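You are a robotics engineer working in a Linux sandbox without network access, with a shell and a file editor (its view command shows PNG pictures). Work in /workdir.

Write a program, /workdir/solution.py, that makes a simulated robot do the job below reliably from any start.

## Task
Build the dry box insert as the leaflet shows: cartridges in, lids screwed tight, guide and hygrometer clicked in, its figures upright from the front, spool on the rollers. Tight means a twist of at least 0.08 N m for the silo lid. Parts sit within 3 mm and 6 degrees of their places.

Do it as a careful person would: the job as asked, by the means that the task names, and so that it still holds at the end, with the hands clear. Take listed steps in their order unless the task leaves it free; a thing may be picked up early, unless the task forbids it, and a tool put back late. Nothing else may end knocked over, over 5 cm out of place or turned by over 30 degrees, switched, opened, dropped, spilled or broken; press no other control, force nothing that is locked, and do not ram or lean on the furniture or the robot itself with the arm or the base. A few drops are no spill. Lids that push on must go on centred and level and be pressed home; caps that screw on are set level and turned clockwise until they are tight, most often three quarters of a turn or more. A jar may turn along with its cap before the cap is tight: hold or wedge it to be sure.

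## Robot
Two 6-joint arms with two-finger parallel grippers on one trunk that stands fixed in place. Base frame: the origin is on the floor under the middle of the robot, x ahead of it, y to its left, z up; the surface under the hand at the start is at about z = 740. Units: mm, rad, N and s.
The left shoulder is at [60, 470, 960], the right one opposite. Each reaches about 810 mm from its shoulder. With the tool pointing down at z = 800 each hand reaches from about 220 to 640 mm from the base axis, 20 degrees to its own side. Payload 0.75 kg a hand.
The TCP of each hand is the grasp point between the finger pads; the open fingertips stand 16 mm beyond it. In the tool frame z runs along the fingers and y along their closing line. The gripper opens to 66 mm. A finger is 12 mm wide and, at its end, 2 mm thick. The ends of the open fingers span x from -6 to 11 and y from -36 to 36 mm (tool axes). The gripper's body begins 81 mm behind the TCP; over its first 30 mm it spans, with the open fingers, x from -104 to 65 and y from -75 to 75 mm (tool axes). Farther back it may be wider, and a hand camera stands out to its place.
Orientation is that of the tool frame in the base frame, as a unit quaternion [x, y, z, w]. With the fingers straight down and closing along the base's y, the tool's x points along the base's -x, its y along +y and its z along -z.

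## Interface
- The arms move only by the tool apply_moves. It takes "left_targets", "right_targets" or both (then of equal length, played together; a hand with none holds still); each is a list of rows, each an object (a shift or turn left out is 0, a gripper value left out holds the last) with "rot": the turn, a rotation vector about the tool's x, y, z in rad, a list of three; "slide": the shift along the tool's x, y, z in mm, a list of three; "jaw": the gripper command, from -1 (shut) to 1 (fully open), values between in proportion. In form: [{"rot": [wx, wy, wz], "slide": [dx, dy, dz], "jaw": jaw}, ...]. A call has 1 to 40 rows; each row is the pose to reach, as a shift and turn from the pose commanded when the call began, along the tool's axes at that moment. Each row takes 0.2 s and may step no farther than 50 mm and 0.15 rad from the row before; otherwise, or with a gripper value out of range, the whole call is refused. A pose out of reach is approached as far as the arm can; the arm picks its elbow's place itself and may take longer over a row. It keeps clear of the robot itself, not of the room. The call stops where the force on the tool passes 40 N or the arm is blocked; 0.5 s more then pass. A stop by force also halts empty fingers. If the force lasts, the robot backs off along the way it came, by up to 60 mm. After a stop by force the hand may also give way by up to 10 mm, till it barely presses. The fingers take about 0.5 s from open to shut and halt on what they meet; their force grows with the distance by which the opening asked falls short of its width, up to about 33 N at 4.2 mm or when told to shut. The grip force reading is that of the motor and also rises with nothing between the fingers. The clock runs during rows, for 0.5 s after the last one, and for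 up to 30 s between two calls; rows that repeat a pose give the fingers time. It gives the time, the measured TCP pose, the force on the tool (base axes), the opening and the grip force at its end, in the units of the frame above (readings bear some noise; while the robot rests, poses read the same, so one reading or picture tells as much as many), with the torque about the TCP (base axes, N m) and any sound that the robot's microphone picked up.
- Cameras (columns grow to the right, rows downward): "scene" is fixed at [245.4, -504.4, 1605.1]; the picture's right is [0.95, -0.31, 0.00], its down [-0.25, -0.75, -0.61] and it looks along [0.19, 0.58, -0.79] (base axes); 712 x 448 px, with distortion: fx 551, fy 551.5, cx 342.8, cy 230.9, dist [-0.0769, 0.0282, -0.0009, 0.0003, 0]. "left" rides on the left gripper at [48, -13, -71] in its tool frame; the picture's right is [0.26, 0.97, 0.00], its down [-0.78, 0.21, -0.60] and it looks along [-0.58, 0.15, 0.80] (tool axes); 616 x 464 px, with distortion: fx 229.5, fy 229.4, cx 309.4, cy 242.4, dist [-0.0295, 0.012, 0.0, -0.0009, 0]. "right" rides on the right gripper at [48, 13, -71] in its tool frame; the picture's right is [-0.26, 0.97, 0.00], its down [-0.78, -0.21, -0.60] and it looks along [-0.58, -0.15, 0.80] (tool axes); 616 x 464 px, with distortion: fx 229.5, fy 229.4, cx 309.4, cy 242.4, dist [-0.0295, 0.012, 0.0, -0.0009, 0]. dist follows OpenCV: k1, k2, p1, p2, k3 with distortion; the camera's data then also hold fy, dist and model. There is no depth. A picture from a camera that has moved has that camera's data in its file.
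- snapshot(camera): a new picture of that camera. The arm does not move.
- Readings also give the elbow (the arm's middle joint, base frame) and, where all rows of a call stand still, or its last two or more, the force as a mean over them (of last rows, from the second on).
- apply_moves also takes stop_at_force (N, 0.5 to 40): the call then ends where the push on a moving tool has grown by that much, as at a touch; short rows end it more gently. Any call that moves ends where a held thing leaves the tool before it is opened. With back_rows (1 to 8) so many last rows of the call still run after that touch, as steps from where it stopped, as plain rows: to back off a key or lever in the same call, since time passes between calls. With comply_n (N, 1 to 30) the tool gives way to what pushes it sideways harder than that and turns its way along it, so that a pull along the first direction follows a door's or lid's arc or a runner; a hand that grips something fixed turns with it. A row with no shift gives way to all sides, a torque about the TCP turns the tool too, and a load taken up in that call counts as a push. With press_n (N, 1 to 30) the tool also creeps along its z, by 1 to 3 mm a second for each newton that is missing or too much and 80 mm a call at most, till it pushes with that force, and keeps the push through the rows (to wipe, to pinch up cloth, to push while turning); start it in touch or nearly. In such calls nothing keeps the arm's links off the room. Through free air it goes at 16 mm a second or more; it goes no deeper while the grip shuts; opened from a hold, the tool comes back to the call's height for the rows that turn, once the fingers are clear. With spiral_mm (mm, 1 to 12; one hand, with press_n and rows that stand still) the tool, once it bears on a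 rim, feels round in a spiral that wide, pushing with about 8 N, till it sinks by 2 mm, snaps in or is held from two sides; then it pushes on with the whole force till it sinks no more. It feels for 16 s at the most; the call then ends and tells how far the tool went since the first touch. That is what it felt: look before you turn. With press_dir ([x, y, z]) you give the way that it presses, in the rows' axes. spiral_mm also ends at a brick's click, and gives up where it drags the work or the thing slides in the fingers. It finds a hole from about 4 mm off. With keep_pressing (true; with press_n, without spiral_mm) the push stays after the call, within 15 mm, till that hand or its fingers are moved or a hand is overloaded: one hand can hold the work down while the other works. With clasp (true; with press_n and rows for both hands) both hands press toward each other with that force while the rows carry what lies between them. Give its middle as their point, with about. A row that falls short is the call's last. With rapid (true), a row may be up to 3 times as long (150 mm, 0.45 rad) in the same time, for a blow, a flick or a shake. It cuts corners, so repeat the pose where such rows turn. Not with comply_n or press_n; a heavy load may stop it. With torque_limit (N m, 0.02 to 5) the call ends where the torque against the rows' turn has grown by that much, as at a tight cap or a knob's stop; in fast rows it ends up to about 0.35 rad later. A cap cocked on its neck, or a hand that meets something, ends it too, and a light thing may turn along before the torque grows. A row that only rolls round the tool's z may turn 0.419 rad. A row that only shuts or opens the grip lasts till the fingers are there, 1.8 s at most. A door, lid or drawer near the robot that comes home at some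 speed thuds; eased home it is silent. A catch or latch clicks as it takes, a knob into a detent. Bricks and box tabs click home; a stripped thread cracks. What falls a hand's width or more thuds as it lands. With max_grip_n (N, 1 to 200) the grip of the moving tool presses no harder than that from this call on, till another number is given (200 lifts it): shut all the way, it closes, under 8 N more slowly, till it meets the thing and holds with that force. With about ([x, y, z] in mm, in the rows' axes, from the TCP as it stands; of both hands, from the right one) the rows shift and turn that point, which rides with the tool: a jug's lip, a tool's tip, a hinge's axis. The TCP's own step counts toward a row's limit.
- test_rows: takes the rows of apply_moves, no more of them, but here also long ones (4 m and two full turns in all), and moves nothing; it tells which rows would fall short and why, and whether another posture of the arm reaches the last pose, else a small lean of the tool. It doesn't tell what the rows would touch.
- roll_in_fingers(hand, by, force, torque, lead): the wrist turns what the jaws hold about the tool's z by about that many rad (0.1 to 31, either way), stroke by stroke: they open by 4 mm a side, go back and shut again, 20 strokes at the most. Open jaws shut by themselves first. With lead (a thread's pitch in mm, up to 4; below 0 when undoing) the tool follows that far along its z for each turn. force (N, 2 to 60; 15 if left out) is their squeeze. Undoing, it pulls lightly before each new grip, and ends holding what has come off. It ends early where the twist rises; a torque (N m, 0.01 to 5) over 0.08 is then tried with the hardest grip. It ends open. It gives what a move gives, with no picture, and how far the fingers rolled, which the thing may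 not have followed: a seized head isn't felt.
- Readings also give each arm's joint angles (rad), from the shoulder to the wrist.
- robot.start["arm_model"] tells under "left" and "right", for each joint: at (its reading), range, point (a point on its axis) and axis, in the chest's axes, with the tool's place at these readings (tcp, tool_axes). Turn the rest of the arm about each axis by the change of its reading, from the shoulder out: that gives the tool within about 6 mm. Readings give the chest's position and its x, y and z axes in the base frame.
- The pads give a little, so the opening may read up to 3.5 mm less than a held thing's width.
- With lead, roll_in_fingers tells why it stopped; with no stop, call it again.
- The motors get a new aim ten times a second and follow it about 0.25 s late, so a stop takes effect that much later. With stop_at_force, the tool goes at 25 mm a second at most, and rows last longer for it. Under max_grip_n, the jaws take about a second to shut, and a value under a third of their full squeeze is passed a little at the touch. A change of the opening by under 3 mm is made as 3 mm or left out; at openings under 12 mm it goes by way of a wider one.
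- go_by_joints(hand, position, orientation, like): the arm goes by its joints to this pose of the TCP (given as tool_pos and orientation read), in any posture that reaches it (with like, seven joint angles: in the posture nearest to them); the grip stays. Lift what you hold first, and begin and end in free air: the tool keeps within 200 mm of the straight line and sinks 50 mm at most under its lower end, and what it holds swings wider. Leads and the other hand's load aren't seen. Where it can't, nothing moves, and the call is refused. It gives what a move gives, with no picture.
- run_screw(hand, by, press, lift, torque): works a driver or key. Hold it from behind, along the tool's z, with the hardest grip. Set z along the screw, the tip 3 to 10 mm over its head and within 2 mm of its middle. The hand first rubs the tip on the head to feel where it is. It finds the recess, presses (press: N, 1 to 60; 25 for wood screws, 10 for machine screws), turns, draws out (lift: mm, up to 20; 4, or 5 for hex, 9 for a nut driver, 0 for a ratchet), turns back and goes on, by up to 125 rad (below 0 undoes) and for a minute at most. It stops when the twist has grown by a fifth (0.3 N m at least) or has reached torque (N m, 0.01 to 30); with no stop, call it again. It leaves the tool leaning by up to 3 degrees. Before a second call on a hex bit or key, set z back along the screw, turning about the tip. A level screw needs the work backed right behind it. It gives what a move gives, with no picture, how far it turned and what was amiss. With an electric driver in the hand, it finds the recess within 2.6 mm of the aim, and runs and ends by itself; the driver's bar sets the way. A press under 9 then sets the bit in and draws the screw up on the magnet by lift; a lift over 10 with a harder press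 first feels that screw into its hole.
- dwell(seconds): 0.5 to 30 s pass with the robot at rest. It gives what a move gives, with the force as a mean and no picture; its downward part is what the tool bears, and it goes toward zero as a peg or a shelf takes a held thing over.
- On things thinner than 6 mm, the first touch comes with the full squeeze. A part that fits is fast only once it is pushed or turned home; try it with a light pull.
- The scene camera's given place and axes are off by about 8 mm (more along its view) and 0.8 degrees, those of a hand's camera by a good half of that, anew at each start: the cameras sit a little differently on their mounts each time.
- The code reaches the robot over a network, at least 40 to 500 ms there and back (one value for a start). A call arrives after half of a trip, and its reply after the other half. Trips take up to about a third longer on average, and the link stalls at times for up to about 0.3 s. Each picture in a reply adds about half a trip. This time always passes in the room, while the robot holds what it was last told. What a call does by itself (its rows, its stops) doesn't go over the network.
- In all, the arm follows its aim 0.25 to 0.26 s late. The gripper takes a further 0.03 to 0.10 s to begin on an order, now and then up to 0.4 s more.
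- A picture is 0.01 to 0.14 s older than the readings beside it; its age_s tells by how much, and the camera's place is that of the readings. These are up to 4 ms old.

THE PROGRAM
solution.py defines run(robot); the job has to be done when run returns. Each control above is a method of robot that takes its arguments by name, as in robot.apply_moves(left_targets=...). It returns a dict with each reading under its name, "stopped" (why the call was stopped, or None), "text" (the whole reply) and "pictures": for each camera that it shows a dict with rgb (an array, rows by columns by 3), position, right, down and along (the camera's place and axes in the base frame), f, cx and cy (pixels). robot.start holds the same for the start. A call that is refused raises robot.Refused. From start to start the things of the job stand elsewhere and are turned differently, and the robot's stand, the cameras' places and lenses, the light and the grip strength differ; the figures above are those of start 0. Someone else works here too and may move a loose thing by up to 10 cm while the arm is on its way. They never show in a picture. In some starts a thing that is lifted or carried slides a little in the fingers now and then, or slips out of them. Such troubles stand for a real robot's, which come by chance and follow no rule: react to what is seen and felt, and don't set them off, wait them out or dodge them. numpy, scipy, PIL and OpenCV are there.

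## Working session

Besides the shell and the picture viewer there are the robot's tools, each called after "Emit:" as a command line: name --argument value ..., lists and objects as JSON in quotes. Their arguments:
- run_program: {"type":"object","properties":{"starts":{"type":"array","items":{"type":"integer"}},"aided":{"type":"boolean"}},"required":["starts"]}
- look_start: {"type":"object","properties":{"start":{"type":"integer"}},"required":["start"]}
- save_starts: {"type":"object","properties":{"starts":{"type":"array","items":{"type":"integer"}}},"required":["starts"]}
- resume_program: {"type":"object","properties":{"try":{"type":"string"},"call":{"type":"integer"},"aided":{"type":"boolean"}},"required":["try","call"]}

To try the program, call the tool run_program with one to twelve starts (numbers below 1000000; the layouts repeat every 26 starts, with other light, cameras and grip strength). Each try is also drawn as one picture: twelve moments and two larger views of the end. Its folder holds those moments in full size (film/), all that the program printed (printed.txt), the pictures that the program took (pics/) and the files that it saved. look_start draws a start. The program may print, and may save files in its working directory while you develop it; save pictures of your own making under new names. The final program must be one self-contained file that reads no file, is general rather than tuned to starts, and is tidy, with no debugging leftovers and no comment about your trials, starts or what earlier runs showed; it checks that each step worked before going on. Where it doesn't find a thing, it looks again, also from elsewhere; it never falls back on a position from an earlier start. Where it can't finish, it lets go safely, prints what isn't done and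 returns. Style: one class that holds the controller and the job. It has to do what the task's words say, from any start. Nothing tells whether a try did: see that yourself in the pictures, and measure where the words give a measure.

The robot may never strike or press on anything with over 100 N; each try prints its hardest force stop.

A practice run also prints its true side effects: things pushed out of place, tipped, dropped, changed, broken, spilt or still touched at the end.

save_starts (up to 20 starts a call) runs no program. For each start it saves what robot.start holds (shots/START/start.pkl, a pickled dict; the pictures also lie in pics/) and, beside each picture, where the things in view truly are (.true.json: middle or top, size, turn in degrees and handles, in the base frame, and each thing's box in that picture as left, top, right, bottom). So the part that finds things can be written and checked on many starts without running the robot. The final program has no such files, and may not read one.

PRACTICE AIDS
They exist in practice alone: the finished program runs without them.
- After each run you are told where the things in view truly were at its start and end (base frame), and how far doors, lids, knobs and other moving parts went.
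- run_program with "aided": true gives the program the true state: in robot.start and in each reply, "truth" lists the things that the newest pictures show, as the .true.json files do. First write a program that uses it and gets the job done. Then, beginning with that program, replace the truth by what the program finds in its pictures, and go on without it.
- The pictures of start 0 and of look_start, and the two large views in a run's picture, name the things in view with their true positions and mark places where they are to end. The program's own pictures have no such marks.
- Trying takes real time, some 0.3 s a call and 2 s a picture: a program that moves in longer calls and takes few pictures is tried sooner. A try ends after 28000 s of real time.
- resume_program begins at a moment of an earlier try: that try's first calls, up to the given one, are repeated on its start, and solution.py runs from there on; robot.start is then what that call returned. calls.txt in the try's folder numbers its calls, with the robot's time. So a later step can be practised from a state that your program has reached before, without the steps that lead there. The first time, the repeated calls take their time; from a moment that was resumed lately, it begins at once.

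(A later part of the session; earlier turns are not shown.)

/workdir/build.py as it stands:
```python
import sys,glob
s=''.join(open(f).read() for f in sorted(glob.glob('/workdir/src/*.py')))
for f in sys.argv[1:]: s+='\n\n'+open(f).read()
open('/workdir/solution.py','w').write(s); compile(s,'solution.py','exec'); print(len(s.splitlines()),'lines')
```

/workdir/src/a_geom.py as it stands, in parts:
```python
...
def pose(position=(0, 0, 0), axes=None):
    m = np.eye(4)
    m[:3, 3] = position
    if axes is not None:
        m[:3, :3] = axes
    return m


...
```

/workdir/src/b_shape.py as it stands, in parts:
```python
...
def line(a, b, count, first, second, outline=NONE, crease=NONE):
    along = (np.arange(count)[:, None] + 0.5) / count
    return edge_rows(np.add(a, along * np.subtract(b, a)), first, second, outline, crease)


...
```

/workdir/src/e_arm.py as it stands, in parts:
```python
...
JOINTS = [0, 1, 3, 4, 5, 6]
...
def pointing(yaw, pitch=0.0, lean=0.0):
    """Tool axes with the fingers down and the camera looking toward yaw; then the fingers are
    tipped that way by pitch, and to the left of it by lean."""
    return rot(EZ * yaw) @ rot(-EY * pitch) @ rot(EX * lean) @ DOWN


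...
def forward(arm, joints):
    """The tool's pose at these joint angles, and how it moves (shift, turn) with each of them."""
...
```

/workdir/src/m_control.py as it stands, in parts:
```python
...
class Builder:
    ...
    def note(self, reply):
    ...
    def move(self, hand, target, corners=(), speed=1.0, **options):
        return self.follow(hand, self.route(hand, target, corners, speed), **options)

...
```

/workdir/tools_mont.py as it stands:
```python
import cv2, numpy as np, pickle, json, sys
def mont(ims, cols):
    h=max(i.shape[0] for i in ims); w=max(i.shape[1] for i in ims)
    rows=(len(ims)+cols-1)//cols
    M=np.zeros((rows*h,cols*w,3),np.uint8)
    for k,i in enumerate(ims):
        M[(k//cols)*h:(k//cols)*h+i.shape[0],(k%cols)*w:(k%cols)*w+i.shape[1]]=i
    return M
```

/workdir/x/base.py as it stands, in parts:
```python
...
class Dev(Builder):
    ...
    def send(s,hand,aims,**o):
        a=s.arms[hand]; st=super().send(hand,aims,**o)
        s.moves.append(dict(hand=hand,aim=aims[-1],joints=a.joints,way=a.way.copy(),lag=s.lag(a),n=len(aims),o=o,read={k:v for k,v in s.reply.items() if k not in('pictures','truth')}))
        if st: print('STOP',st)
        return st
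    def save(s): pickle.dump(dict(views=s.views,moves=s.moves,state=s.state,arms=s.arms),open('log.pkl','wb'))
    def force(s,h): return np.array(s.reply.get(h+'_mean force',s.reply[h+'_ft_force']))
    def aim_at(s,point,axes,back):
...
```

Emit:
run_program --starts '[7]' --aided true

```text
start 7: the program ran to its end; ended at 174 s after 126 calls; force stops 3, the hardest at 51 N; side effects: none; picture: runs/007_start7/film.png
truly, at the start (base frame, mm): insert chassis middle [366.0, 13.0, 762.0], turned -30.0 degrees; spool roller middle [428.0, 308.0, 760.0], turned -2.0 degrees; spool roller middle [426.0, 253.0, 760.0], turned -2.0 degrees; desiccant cartridge middle [417.0, -193.0, 767.0], turned -106.0 degrees; desiccant cartridge middle [489.0, -229.0, 767.0], turned -76.0 degrees; sample spool middle [641.0, 314.0, 815.0], turned -98.0 degrees; silo lid middle [563.0, -184.0, 754.0], turned -64.0 degrees; silo lid middle [662.0, -282.0, 754.0], turned 139.0 degrees; hygrometer middle [623.0, -102.0, 750.0], turned 34.0 degrees; filament guide middle [429.0, 360.0, 785.0], turned -92.0 degrees; roller rest middle [427.0, 302.0, 750.0], turned -92.0 degrees; spool chock middle [641.0, 314.0, 752.0], turned -98.0 degrees
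truly, at the end (base frame, mm): insert chassis middle [366.0, 13.0, 762.0], turned -30.0 degrees; spool roller middle [428.0, 308.0, 760.0], turned -2.0 degrees; spool roller middle [426.0, 253.0, 760.0], turned -2.0 degrees; desiccant cartridge middle [417.0, -193.0, 767.0], turned -106.0 degrees; desiccant cartridge middle [489.0, -229.0, 767.0], turned -76.0 degrees; sample spool middle [641.0, 314.0, 815.0], turned -98.0 degrees; silo lid middle [563.0, -184.0, 754.0], turned -64.0 degrees; silo lid middle [662.0, -282.0, 754.0], turned 139.0 degrees; hygrometer middle [623.0, -102.0, 750.0], turned 34.0 degrees; filament guide middle [429.0, 360.0, 785.0], turned -92.0 degrees; roller rest middle [427.0, 302.0, 750.0], turned -92.0 degrees
 1.8 -3.9] [-0.07, 0.15, 0.03] dq [-0.4 -1.3  1.3 -0.1  6.5  0. ]
up [-0.1 -0.3  4.3]
STOP stopped in row 3 (right hand): the force on the tool changed by as much as was asked; the commanded pose now lies on the row's line, as far along as the tool got
clock: 139.5
left_tool_pos: [304.7, 516.7, 977.6]
left_orientation: [-0.111, 0.994, -0.01, 0.009]
left_ft_force: [0.2, 0.4, 0.0]
left_wrist_torque: [0.02, 0.03, 0.03]
left_opening: 65.9
left_gripper_force: 0.0
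left_joint angles: [-0.204, -0.332, 0.0, 2.194, 0.023, 1.265, 0.01]
left_elbow: [19.1, 462.0, 1263.0]
right_tool_pos: [268.5, -331.5, 756.8]
right_orientation: [-0.149, 0.989, 0.002, 0.003]

after [ -3.2  -1.9 -18.2]
up [-1.9 -1.5  0.5] [ 0.4 -5.3  6.1 -2.6  2.8 11.4]
z 10 [2.4 5.1 5.6] F [-1.6 -2.6  2.1] [-0.19, 0.03, 0.07] dq [ 0.2  0.6 -1.2  0.1 -2.6  2. ]
z 4 [ 1.  -0.9  0.1] F [-0.1 -0.8  2.1] [0.06, 0.03, 0.0] dq [-3.   0.5  0.2  0.3 -0.   2. ]
z 2 [ 0.6  0.4 -0.7] F [-1.2 -2.7  5.3] [-0.09, 0.15, -0.06] dq [-0.2  4.1 -5.3 -1.5  3.5  1.6]
z 0 [0.5 0.3 1.3] F [-0.3 -1.5  5.7] [-0.01, -0.04, 0.07] dq [-0.1  4.  -5.  -1.7  8.1  1.6]
z -2 [0.6 0.4 3.3] F [-0.3 -2.  13.5] [-0.36, 0.12, 0.07] dq [-0.8 -5.1 -4.3  0.1 10.8  1.6]
z -4 [0.7 0.4 5.3] F [-1.7 -3.8 16.6] [-0.41, 0.15, 0.05] dq [-1.  -9.5 -4.2  0.1 15.   1.5]
z -8 [0.7 0.4 9.2] F [-3.5 -8.  23.8] [-0.54, 0.23, 0.0] dq [ -1.  -18.6  -3.    0.1  22.1   1.5]
z -12 [ 0.8  0.4 13.2] F [ -5.2 -12.1  31.9] [-0.67, 0.29, 0.08] dq [ -1.1 -28.   -1.8   0.   29.6   1.5]
up [-2.9 -1.2 -4.2]
STOP stopped in row 2 (right hand): the force on the tool changed by as much as was asked; the commanded pose now lies on the row's line, as far along as the tool got
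clock: 169.1
left_tool_pos: [304.7, 516.7, 977.5]
left_orientation: [-0.111, 0.994, -0.01, 0.009]
left_ft_force: [0.2, 0.3, -0.6]
left_wrist_torque: [0.0, -0.01, 0.02]
left_opening: 65.9
left_gripper_force: 0.0
left_joint angles: [-0.204, -0.332, 0.0, 2.194, 0.023, 1.265, 0.01]
left_elbow: [19.1, 462.0, 1263.0]
right_tool_pos: [258.7, -61.8, 755.9]
right_orientation: [-0.474, 0.88, 0.003, -0.006]

after [ -2.9  -3.2 -18.7]
up [ 0.6 -0.5  1.7] [ 0.1 -4.2  1.  -5.4  2.9  1.8]
clock: 173.5
left_tool_pos: [304.7, 516.6, 977.5]
left_orientation: [-0.111, 0.994, -0.01, 0.009]
left_ft_force: [0.3, -0.7, 0.5]
left_wrist_torque: [0.0, -0.03, 0.02]
left_opening: 65.9
left_gripper_force: 0.1
left_joint angles: [-0.204, -0.332, 0.0, 2.194, 0.023, 1.265, 0.01]
left_elbow: [19.1, 46
gbj [ 1.7 22.1 -2.2  0.3  3.7 -2.1]
```

```bash
cd /workdir; head -48 runs/007_start7/printed.txt | cut -c1-260
```

```text
left mount True [ 3.  -1.6 11.3 -0.2  0.3 -0.3]
 look True 0.73 506 chi 2 [-13.7  -3.    0.4  44.4  12.8  11.7] [0.1 0.1 0.9] ch [-0.4 -3.5 -0.7]
 look True 0.75 544 chi 2 [-11.6  -1.9  -2.1  44.8  16.7  35.7] [0.1 0.1 0.9] ch [-1.1 -3.6  0.7]
 look True 0.72 532 chi 1 [-11.6   0.1  -5.2  43.6  17.9  31.3] [0.1 0.1 0.9] ch [-0.8 -3.4  0.4]
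 look True 0.66 392 chi 1 [-11.2  -2.4  -2.   42.5  17.7  31.5] [0.1 0.1 0.4] ch [-1.3 -3.   0.4]
right mount True [1.6 1.1 2.7 0.3 0.  0.5]
 look True 0.76 536 chi 1 [ 1.  -3.1  0.9 -5.5 12.3  3.3] [-0.1 -0.1  0.7] ch [-0.6 -1.2  0.6]
 look True 0.74 506 chi 1 [ 2.3 -1.6 -1.3 -7.7 12.   3.2] [-0.1  0.   0.8] ch [-0.3 -0.9  0.6]
 look True 0.77 454 chi 1 [ 2.8 -0.4 -1.4 -9.  12.3  4.7] [-0.1 -0.1  1.2] ch [-0.5 -1.1  0.6]
 look True 0.73 417 chi 2 [  4.2  -0.1  -3.4 -10.1  15.2   7.3] [-0.1 -0.1  0.8] ch [-0.8 -1.5  0.5]
settle ['6.48', '4.09', '1.28', '2.85', '1.80'] down [ 1.1 -0.6 -1.9 -0.1  0.1 -0.4] lag [ -2.5 -13.6  -3.2  -1.   -3.5   1.4  -2.1  13.9  11.   -9.2   3.6  -4.6]
settle ['2.40', '2.41', '0.88', '0.67', '1.54'] down [-0.   0.  -1.3 -0.1 -0.2  0.1] lag [  0.6  -5.  -10.1  -7.5   0.7   1.1   3.3  27.2   3.9  -7.2   9.    0.3]
settle ['1.32', '1.57', '1.68', '2.13', '1.66'] down [ 0.2 -0.9 -1.3  0.4 -0.1 -0. ] lag [ -0.8  -5.  -12.3  -6.   10.7  -2.8   1.6  26.1   6.7  -3.2  10.9  -2.3]
settle ['2.89', '5.56', '1.62', '1.20', '1.50'] down [-0.4 -0.2 -2.1 -0.1 -0.1  0.2] lag [-1.3 -8.9 -9.1  2.6  5.6 -6.7 -0.3 15.3 -1.   5.6  8.4 -3.8]
settle ['3.17', '0.46', '2.62', '0.70', '1.81'] down [-0.2  0.2 -2.  -0.2 -0.2  0.2] lag [ -0.2 -11.9  -5.7  -0.4  -1.8  -6.7   1.3  18.3   7.8   5.6   6.6  -3.6]
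settle ['2.80', '1.23', '0.73', '0.67', '0.90'] down [-0.5 -0.6 -0.8  0.1  0.4  0.1] lag [-0.7 -9.1 -9.9 -7.5 -6.4  8.2  1.4  8.6  1.5 -4.9  8.6 12.4]
settle ['4.27', '1.28', '1.39', '0.85', '1.90'] down [-0.6 -1.  -1.8  0.2 -0.  -0.3] lag [-1.  -7.4 -6.5 -4.4 -2.4 -1.8  1.1 12.4  4.5 -2.7  3.8 -0. ]
settle ['1.98', '1.16', '1.71', '3.01', '2.16'] down [-0.3 -0.3 -1.6  0.1 -0.2  0. ] lag [-4.2 -9.2 -3.5 -2.7 -3.8 -3.9 -0.4 14.8 10.8  1.3  1.8 -2.2]
z 10 [-1.2 -0.4 -0.4] F [-2.3 -2.1  3.2] [-0.09, 0.18, -0.01] dq [ 0.5  1.9 -0.9 -0.5 -0.4  2. ]
z 4 [ 0.3 -0.2 -0.3] F [-2.7 -2.   3.2] [-0.08, 0.14, -0.07] dq [ 4.7  0.2 -0.6 -1.9 -0.4 -0. ]
z 2 [ 0.1  1.3 -0.2] F [ 0.2 -0.2 10.6] [-0.16, 0.25, 0.07] dq [ 3.1  1.2 -1.1  3.3 -2.4 -2.7]
z 0 [0.3 1.2 1.7] F [-3.  -1.2 23.5] [-0.2, 0.43, 0.03] dq [ 1.6 -6.6 -0.6  5.6  3.6 -5.8]
z -2 [0.3 1.2 3.7] F [-7.3 -3.9 33.8] [-0.31, 0.5, 0.07] dq [  1.4 -14.8  -0.1   5.7  10.6  -8. ]
STOP stopped in row 1 (right hand): the force on the tool passed its limit at 42 N (the readings are from after the stop); the commanded pose is now the measured one
z -4 [ 0.6 -0.2  5.9] F [-0.8 -2.   5. ] [-0.02, 0.07, -0.01] dq [-0.   0.1 -0.4 -0.   0.8  0. ]
STOP stopped in row 2 (right hand): the force on the tool passed its limit at 49 N (the readings are from after the stop); the commanded pose is now the measured one
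z -8 [ 0.6 -0.   9.9] F [-0.7  0.5  0. ] [0.07, -0.1, -0.02] dq [ 0.6  0.3 -0.6 -0.4  0.6  0. ]
STOP stopped in row 2 (right hand): the force on the tool passed its limit at 51 N (the readings are from after the stop); the commanded pose is now the measured one
z -12 [-0.7 -1.2 14.1] F [ 2.4  1.8 -3.9] [-0.07, 0.15, 0.03] dq [-0.4 -1.3  1.3 -0.1  6.5  0. ]
up [-0.1 -0.3  4.3]
STOP stopped in row 3 (right hand): the force on the tool changed by as much as was asked; the commanded pose now lies on the row's line, as far along as the tool got
clock: 139.5
left_tool_pos: [304.7, 516.7, 977.6]
left_orientation: [-0.111, 0.994, -0.01, 0.009]
left_ft_force: [0.2, 0.4, 0.0]
left_wrist_torque: [0.02, 0.03, 0.03]
left_opening: 65.9
left_gripper_force: 0.0
left_joint angles: [-0.204, -0.332, 0.0, 2.194, 0.023, 1.265, 0.01]
left_elbow: [19.1, 462.0, 1263.0]
right_tool_pos: [268.5, -331.5, 756.8]
right_orientation: [-0.149, 0.989, 0.002, 0.003]

after [ -3.2  -1.9 -18.2]
up [-1.9 -1.5  0.5] [ 0.4 -5.3  6.1 -2.6  2.8 11.4]
z 10 [2.4 5.1 5.6] F [-1.6 -2.6  2.1] [-0.19, 0.03, 0.07] dq [ 0.2  0.6 -1.2  0.1 -2.6  2. ]
z 4 [ 1.  -0.9  0.1] F [-0.1 -0.8  2.1] [0.06, 0.03, 0.0] dq [-3.   0.5  0.2  0.3 -0.   2. ]
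z 2 [ 0.6  0.4 -0.7] F [-1.2 -2.7  5.3] [-0.09, 0.15, -0.06] dq [-0.2  4.1 -5.3 -1.5  3.5  1.6]
```

```bash
cd /workdir; cat > an_m.py <<'EOF'
from dev import *
np.set_printoptions(precision=1,suppress=True,linewidth=220,formatter={'float':lambda x:'%6.1f'%x})
D=pickle.load(open(sys.argv[1]+'/log.pkl','rb')); M=[m for m in D['moves'] if m['hand']=='right']
for p,m in list(zip(M,M[1:]))[int(sys.argv[2]):int(sys.argv[3])]:
    c=lambda v:np.clip(v*1000,-999,999)
    print('%2d'%m['n'],'daim',c(m['aim']-p['aim']),'dq',c(m['joints']-p['joints']),'lag',c(m['joints']-m['aim']))
EOF
python3 an_m.py runs/007_start7 5 42
```

```text
13 daim [ 886.7  641.6 -288.5    6.1 -365.3  999.0] dq [ 886.1  644.8 -298.9   -7.6 -361.0  999.0] lag [  -3.2   -4.5    4.1    0.8   -2.7   -5.8]
 1 daim [   0.0  -28.1   31.2  -16.5   18.5   16.8] dq [   0.1   -6.6   19.6  -12.0   15.0   18.0] lag [  -3.1   16.9   -7.5    5.3   -6.1   -4.6]
 1 daim [   0.0   25.8  -23.5   -4.5   -8.8    9.1] dq [   0.4    0.2   -9.1   -6.9   -0.7    5.0] lag [  -2.7   -8.7    6.9    3.0    1.9   -8.7]
 1 daim [  -0.6    3.2    0.0  -16.2   -3.4   -6.2] dq [  -0.8    6.3   -5.3  -12.3   -2.1    0.0] lag [  -2.9   -5.6    1.6    6.9    3.2   -2.6]
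 1 daim [   0.0  -27.8   14.3   14.6   -1.3   -6.2] dq [   1.3   -6.2    5.5    4.1   -2.9   -0.0] lag [  -1.6   16.1   -7.2   -3.7    1.6    3.6]
 3 daim [   0.5   87.9   24.7   10.3  -85.7   -5.8] dq [  -0.0   58.2   28.7   13.0  -83.7  -14.0] lag [  -2.1  -13.6   -3.2   -1.0    3.6   -4.6]
14 daim [ 222.0  359.5 -825.9    6.3  457.2 -999.0] dq [ 220.5  367.6 -819.2    4.2  452.0 -999.0] lag [  -3.6   -5.6    3.4   -3.1   -1.6    3.0]
 1 daim [   1.1  -35.6   16.5   -6.2   -7.6   -7.5] dq [   2.0   -2.0    3.2   -2.0   -0.7   -8.0] lag [  -2.7   28.1   -9.8    1.1    5.3    2.5]
 1 daim [  -2.1   -6.1    4.3   -4.2   -1.1   -5.5] dq [   1.4   -7.7    5.9   -7.2   -2.3   -7.0] lag [   0.7   26.4   -8.1   -1.9    4.1    1.0]
 1 daim [  -2.3   33.5  -13.5   -1.0    7.8    7.5] dq [  -0.1    1.1   -2.8   -3.0    4.3    7.0] lag [   2.9   -5.9    2.6   -4.0    0.6    0.5]
 1 daim [  -2.2    0.5   12.3    6.0   -7.5    0.5] dq [  -1.8    5.2   -3.0    1.1    2.4    1.0] lag [   3.3   -1.3  -12.6   -8.9   10.5    1.1]
 2 daim [   0.0   31.7   41.4    4.9  -79.1    0.0] dq [  -0.9   28.0   43.9    6.4  -80.6   -0.0] lag [   2.5   -5.0  -10.1   -7.5    9.0    1.1]
17 daim [  76.4 -148.6   90.3   -0.7   40.4  999.0] dq [  74.9 -120.1   93.0   -0.0   33.1  999.0] lag [   1.0   23.5   -7.4   -6.8    1.7   -1.8]
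 1 daim [  -2.9   33.3  -16.7   -0.8   -8.2    2.9] dq [  -1.6    2.9   -1.1    2.8  -10.4    2.0] lag [   2.3   -7.0    8.2   -3.2   -0.5   -2.7]
 1 daim [   2.8    0.9   -1.6   -3.6   10.6    0.9] dq [   0.1    5.0   -8.8   -2.0   10.2    0.0] lag [  -0.4   -2.8    1.1   -1.6   -0.9   -3.5]
 1 daim [   1.1  -34.4   22.3   -1.6    0.0    0.9] dq [  -0.0   -5.0   12.0   -1.0    2.0    0.0] lag [  -1.5   26.6   -9.2   -0.9    1.1   -4.4]
 1 daim [   1.1   30.4  -16.6   -0.6   -0.8    0.9] dq [   0.1   -1.2    0.7   -2.0   -2.8    2.0] lag [  -2.5   -5.0    8.1   -2.3   -0.9   -3.3]
 3 daim [   0.7   40.5   46.7    1.5  -74.7   -0.0] dq [   2.4   40.5   26.3   -2.2  -62.9    1.0] lag [  -0.8   -5.0  -12.3   -6.0   10.9   -2.3]
11 daim [-489.6 -455.1  622.2    1.9 -207.0 -832.5] dq [-490.3 -437.8  632.0   13.9 -217.2 -836.0] lag [  -1.5   12.4   -2.5    6.0    0.8   -5.8]
 1 daim [   3.3   35.1  -28.8  -14.6   10.3    4.0] dq [   4.0   17.9  -24.4  -18.6    9.2    7.0] lag [  -0.8   -4.9    1.9    2.0   -0.3   -2.8]
 1 daim [  -0.5  -22.8   23.3    4.8    0.9   -1.5] dq [  -0.0   -0.9   15.1   -0.0   -0.4   -0.0] lag [  -0.4   17.0   -6.3   -2.8   -1.6   -1.3]
 1 daim [  -0.8   -3.3   -8.9    6.8    1.3   -3.5] dq [  -0.5   -0.5   -2.1   11.8    3.5   -7.0] lag [  -0.0   19.8    0.6    2.2    0.6   -4.8]
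 1 daim [   0.0   -2.8    8.9   -7.8   -3.0    4.0] dq [  -1.3   -5.9    0.4   -4.7    0.6   -0.0] lag [  -1.3   16.8   -7.9    5.3    4.3   -8.8]
 3 daim [  -0.4   82.2   32.9   -0.5  -92.9    3.9] dq [  -0.3   56.6   31.7   -0.1  -88.8    6.0] lag [  -1.3   -8.9   -9.1    5.6    8.4   -6.7]
 7 daim [ 264.7  197.5 -399.6    0.0  197.9 -236.4] dq [ 263.2  195.6 -378.0   -2.3  180.1 -231.0] lag [  -2.8  -10.9   12.4    3.3   -9.4   -1.3]
 1 daim [   1.5    2.0  -13.4    3.0   15.1   -2.5] dq [   2.6    5.6  -19.9    0.2   21.9   -2.0] lag [  -1.7   -7.2    5.9    0.5   -2.6   -0.7]
 1 daim [  -2.0  -27.8   24.0    2.1  -20.2   -0.5] dq [  -0.2   -0.5   10.3   -0.1  -10.3    0.0] lag [   0.1   20.1   -7.9   -1.7    7.3   -0.2]
 1 daim [  -0.9   -3.2  -18.7    2.2   14.4   -0.5] dq [  -0.1   -3.3   -3.7   -0.0    6.9    0.0] lag [   0.9   20.0    7.1   -4.0   -0.1    0.3]
 1 daim [  -0.8    0.0    0.0    2.3  -12.0   -0.5] dq [   0.6   -0.5   -2.7    5.2   -3.6   -5.0] lag [   2.2   19.5    4.4   -1.0    8.3   -4.2]
 3 daim [  -1.0   75.7   42.6   -7.6  -76.8    9.5] dq [  -1.8   44.3   32.6   -0.9  -78.4    7.0] lag [   1.3  -11.9   -5.7    5.6    6.6   -6.7]
 9 daim [  32.6 -580.5  694.6   -1.8 -140.9 -423.5] dq [  31.3 -562.2  700.0   -9.8 -151.8 -419.0] lag [  -0.0    6.3   -0.2   -2.5   -4.4   -2.2]
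 1 daim [   0.0   33.9  -18.9   13.9   19.8   -1.4] dq [   0.3   15.7   -9.0   14.1   19.1   -0.0] lag [   0.3  -11.9    9.6   -2.2   -5.0   -0.8]
 1 daim [  -1.6  -22.9   14.5   -7.9  -10.8   -1.4] dq [   0.6   -5.5    2.9   -6.7   -5.3    2.0] lag [   2.4    5.6   -2.0   -1.0    0.4    2.6]
 1 daim [  -1.0   19.8    0.7    1.7   -2.5   -3.4] dq [  -1.0    2.2    0.7   -1.5   -5.7   -0.0] lag [   2.4  -12.0   -2.0   -4.2   -2.8    6.0]
 1 daim [   0.0    0.0    0.0    1.9    7.9   -3.4] dq [   0.7    2.6    0.0    0.4    0.7   -0.0] lag [   3.1   -9.4   -1.9   -5.8  -10.0    9.4]
 3 daim [   0.1   76.4   35.5    0.9 -116.3   -2.9] dq [  -1.6   76.8   27.5   -0.8  -97.7    0.0] lag [   1.4   -9.1   -9.9   -7.5    8.6   12.4]
10 daim [ -40.3  226.2 -511.8    4.4  280.9 -713.4] dq [ -40.7  225.5 -490.1   11.7  264.7 -728.0] lag [   1.1   -9.7   11.8   -0.2   -7.6   -2.3]
```

```bash
cd /workdir; cat > x/e2.py <<'EOF'
def run(robot):
    b=Dev(robot); h='right'; a=b.arms[h]; out=[]
    b.move('left',pose((300,520,980),pointing(.3)))
    b.move(h,pose((360,-80,850),pointing(.9))); q0=a.aim.copy()
    def rec(tag): out.append((tag,a.aim-q0,np.array(b.reply[h+'_joint angles'])[JOINTS]-q0,a.joints-q0,np.array(b.reply[h+'_tool_pos']),b.reply['clock']))
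    for j,st in enumerate((1.5,5,3,2,2,2)):
        for k,s in enumerate([1]*8+[-1]*14+[1]*10):
            b.send(h,[a.aim+np.eye(6)[j]*s*st/1000]); rec('s%d'%j)
            if k%5==4: b.note(robot.dwell(seconds=1)); rec('d')
    for k in range(6):
        b.send(h,[a.aim]); rec('z')
    pickle.dump(out,open('out.pkl','wb'))
EOF
python3 build.py x/base.py x/e2.py
```

```text
757 lines
```

Emit:
run_program --starts '[7]'

```text
start 7: the program ran to its end; ended at 225 s after 236 calls; force stops 0; side effects: none; picture: runs/008_start7/film.png
truly, at the start (base frame, mm): insert chassis middle [366.0, 13.0, 762.0], turned -30.0 degrees; spool roller middle [428.0, 308.0, 760.0], turned -2.0 degrees; spool roller middle [426.0, 253.0, 760.0], turned -2.0 degrees; desiccant cartridge middle [417.0, -193.0, 767.0], turned -106.0 degrees; desiccant cartridge middle [489.0, -229.0, 767.0], turned -76.0 degrees; sample spool middle [641.0, 314.0, 815.0], turned -98.0 degrees; silo lid middle [563.0, -184.0, 754.0], turned -64.0 degrees; silo lid middle [662.0, -282.0, 754.0], turned 139.0 degrees; hygrometer middle [623.0, -102.0, 750.0], turned 34.0 degrees; filament guide middle [429.0, 360.0, 785.0], turned -92.0 degrees; roller rest middle [427.0, 302.0, 750.0], turned -92.0 degrees; spool chock middle [641.0, 314.0, 752.0], turned -98.0 degrees
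truly, at the end (base frame, mm): insert chassis middle [366.0, 13.0, 762.0], turned -30.0 degrees; spool roller middle [428.0, 308.0, 760.0], turned -2.0 degrees; spool roller middle [426.0, 253.0, 760.0], turned -2.0 degrees; desiccant cartridge middle [417.0, -193.0, 767.0], turned -106.0 degrees; desiccant cartridge middle [489.0, -229.0, 767.0], turned -76.0 degrees; sample spool middle [641.0, 314.0, 815.0], turned -98.0 degrees; silo lid middle [563.0, -184.0, 754.0], turned -64.0 degrees; silo lid middle [662.0, -282.0, 754.0], turned 139.0 degrees; hygrometer middle [623.0, -102.0, 750.0], turned 34.0 degrees; filament guide middle [429.0, 360.0, 785.0], turned -92.0 degrees; roller rest middle [427.0, 302.0, 750.0], turned -92.0 degrees
```

```bash
cd /workdir; cat > an_s.py <<'EOF'
from dev import *
O=pickle.load(open(sys.argv[1]+'/out.pkl','rb'))
im=np.full((900,1200,3),255,np.uint8)
for j in range(6):
    y0=75+150*j; sc=1.6 if j==1 else 3.5; cv2.line(im,(0,y0),(1200,y0),(200,200,200))
    for k,col in((1,(0,0,255)),(2,(255,0,0))):
        pts=np.array([(10+5*i,y0-o[k][j]*1000*sc) for i,o in enumerate(O)],np.int32); cv2.polylines(im,[pts],False,col,1)
    for i,o in enumerate(O):
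        if o[0]=='d': cv2.circle(im,(10+5*i,int(y0-o[2][j]*1000*sc)),2,(0,160,0),-1)
cv2.imwrite('v/a.png',im)
for o in O[38:76]: print(o[0],np.round(o[1]*1000,1),np.round(o[2]*1000),o[4])
EOF
python3 an_s.py runs/008_start7 | head -24
```

```text
s1 [6. 5. 0. 0. 0. 0.] [ 3.  0. -1. -3. -0. -3.] [360.8 -76.6 848.5]
s1 [ 6. 10.  0.  0.  0.  0.] [ 3.  2. -1. -5. -1. -1.] [360.8 -77.  847.9]
s1 [ 6. 15.  0.  0.  0.  0.] [ 5. 11.  1. -5.  4.  0.] [358.7 -78.6 842.7]
s1 [ 6. 20.  0.  0.  0.  0.] [ 5. 12.  1. -5.  4.  0.] [358.4 -78.6 841.9]
s1 [ 6. 25.  0.  0.  0.  0.] [ 5. 16.  2. -5. -3.  2.] [359.1 -77.7 839.8]
d [ 6. 25.  0.  0.  0.  0.] [ 6. 19.  1. -5. -3.  2.] [358.5 -78.1 838.6]
s1 [ 6. 30.  0.  0.  0.  0.] [ 6. 19.  2. -5. -3.  2.] [358.5 -78.1 838.1]
s1 [ 6. 35.  0.  0.  0.  0.] [ 6. 30.  2. -5.  2.  2.] [356.8 -79.8 833.3]
s1 [ 6. 40.  0.  0.  0.  0.] [ 6. 30.  1. -5. -0.  2.] [357.  -79.6 833.1]
s1 [ 6. 35.  0.  0.  0.  0.] [ 6. 32.  2. -5. -0.  2.] [356.9 -79.6 833. ]
s1 [ 6. 30.  0.  0.  0.  0.] [ 6. 32.  1. -5. -0.  2.] [356.8 -79.6 833. ]
d [ 6. 30.  0.  0.  0.  0.] [ 6. 32.  1. -5.  2.  2.] [356.8 -79.5 833.1]
s1 [ 6. 25.  0.  0.  0.  0.] [ 6. 32. -3. -5.  7.  2.] [357.  -79.5 834.1]
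s1 [ 6. 20.  0.  0.  0.  0.] [ 6. 32. -5. -5.  9.  2.] [357.1 -79.4 834.4]
s1 [ 6. 15.  0.  0.  0.  0.] [ 6. 32. -5. -3.  6.  2.] [357.2 -78.8 834.4]
s1 [ 6. 10.  0.  0.  0.  0.] [ 6. 30. -5. -3.  7.  2.] [357.  -79.1 834.6]
s1 [6. 5. 0. 0. 0. 0.] [ 6. 28. -5. -3.  7.  2.] [357.  -78.4 835.8]
d [6. 5. 0. 0. 0. 0.] [ 6. 28. -5. -3.  7.  2.] [357.1 -78.3 836.1]
s1 [6. 0. 0. 0. 0. 0.] [ 6. 28. -5. -3.  7.  2.] [357.2 -78.1 836.6]
s1 [ 6. -5.  0.  0.  0.  0.] [ 6. 18. -6. -3.  4.  4.] [358.6 -76.3 842. ]
s1 [  6. -10.   0.   0.   0.   0.] [ 6. 16. -5. -3.  2.  4.] [358.5 -76.2 842.1]
s1 [  6. -15.   0.   0.   0.   0.] [ 6.  9. -6. -3.  4.  4.] [358.8 -75.6 845.7]
s1 [  6. -20.   0.   0.   0.   0.] [ 6.  7. -5. -3.  6.  4.] [358.6 -75.9 846. ]
d [  6. -20.   0.   0.   0.   0.] [ 6.  7. -5. -3.  6.  4.] [358.7 -76.  846.7]
```

View /workdir/v/a.png

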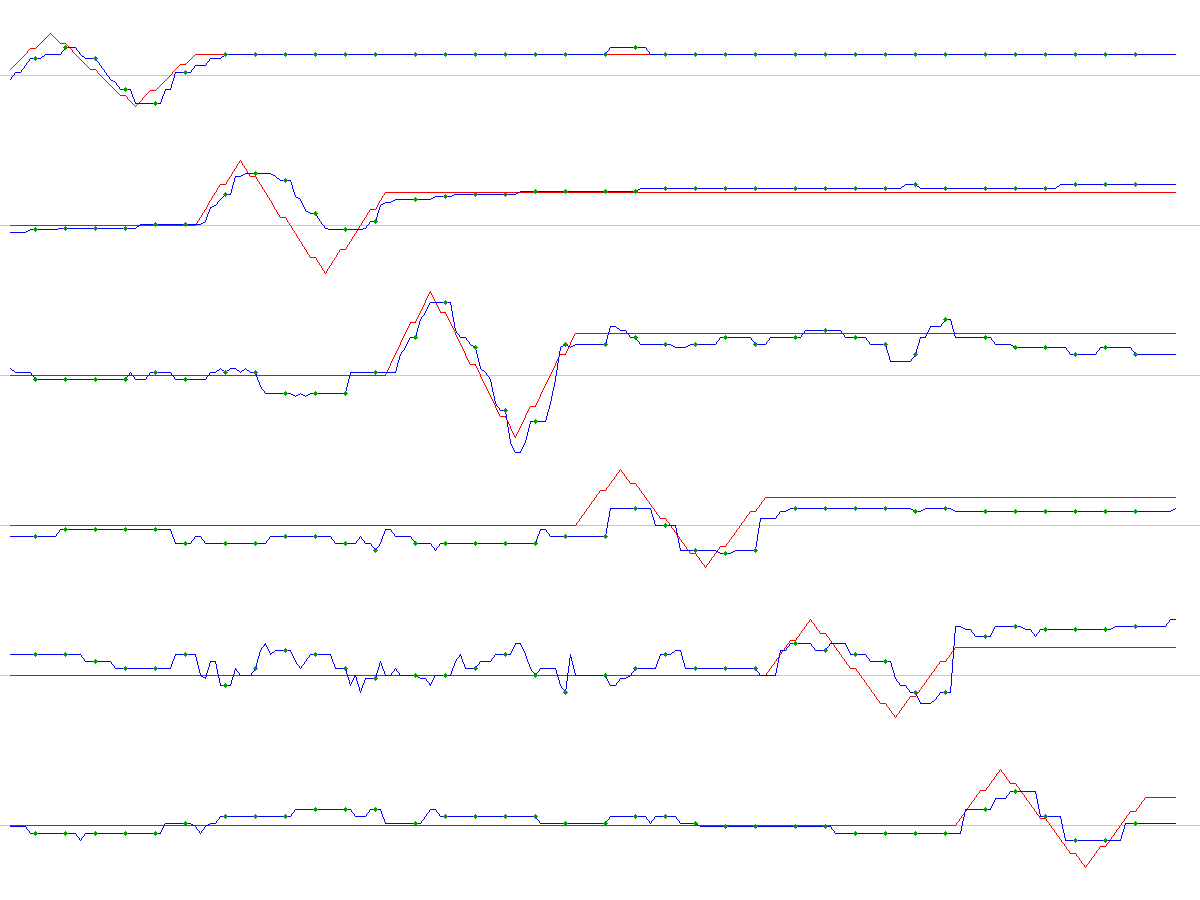

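```bash
cd /workdir; cat > an_k.py <<'EOF'
from dev import *
D=pickle.load(open(sys.argv[1]+'/log.pkl','rb')); h='right'; a=D['arms'][h]; M=[m for m in D['moves'] if m['hand']==h and h+'_mean force' in m['read']]
for p,m in zip(M,M[1:]):
    dF=np.subtract(m['read'][h+'_mean force'],p['read'][h+'_mean force']); dT=np.subtract(m['read'][h+'_wrist_torque'],p['read'][h+'_wrist_torque'])
    if dF[2]<6: continue
    Jc=forward(a,m['joints'])[1]; tau=Jc.T@np.r_[dF/1000,dT]; dq=(m['joints']-m['aim'])-(p['joints']-p['aim'])
    print(dF,'tau',tau,'dq',dq*1000,'K',np.round(tau/dq))
EOF
python3 an_k.py runs/007_start7
```

```text
[2.91 1.83 7.33] tau [ 0.12 -2.43 -2.37 -0.13 -0.57 -0.14] dq [ 3.97  0.98 -9.84  0.65 -2.05  0.25] K [   29. -2485.   241.  -207.   279.  -564.]
[-3.17 -1.05 12.94] tau [ 0.19 -2.47  0.18  0.13  0.77  0.04] dq [-1.46 -7.76  0.54  6.81  6.03 -6.09] K [-127.  319.  332.   19.  128.   -7.]
[-4.34 -2.72 10.25] tau [ 0.08 -1.46  1.35 -0.05  1.11 -0.04] dq [-0.17 -8.23  0.52  0.09  7.03 -2.14] K [-437.  177. 2612. -563.  157.   19.]
[-4.   -4.32  6.01] tau [ 0.82 -1.66  0.86  0.1   1.14 -0.05] dq [ -3.99   9.14  -6.14 -20.54  -6.46  12.83] K [-207. -182. -140.   -5. -176.   -4.]
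[ 0.04 -0.52  7.79] tau [-0.12 -3.1  -1.19 -0.04  0.46  0.  ] dq [-0.64 -9.09  0.65  1.81  2.73 -0.02] K [  190.   341. -1830.   -23.   167.   -95.]
[-1.74 -4.23  7.25] tau [-0.19 -2.24  0.35  0.    1.04  0.05] dq [ 0.   -9.1   1.21 -0.    7.03 -0.04] K [-56325.    246.    292.   -876.    148.  -1303.]
[-1.78 -4.06  8.03] tau [-0.01 -2.64  0.11 -0.08  1.01 -0.08] dq [-0.17 -9.39  1.23 -0.05  7.58 -0.04] K [  59.  281.   93. 1633.  133. 2041.]
```

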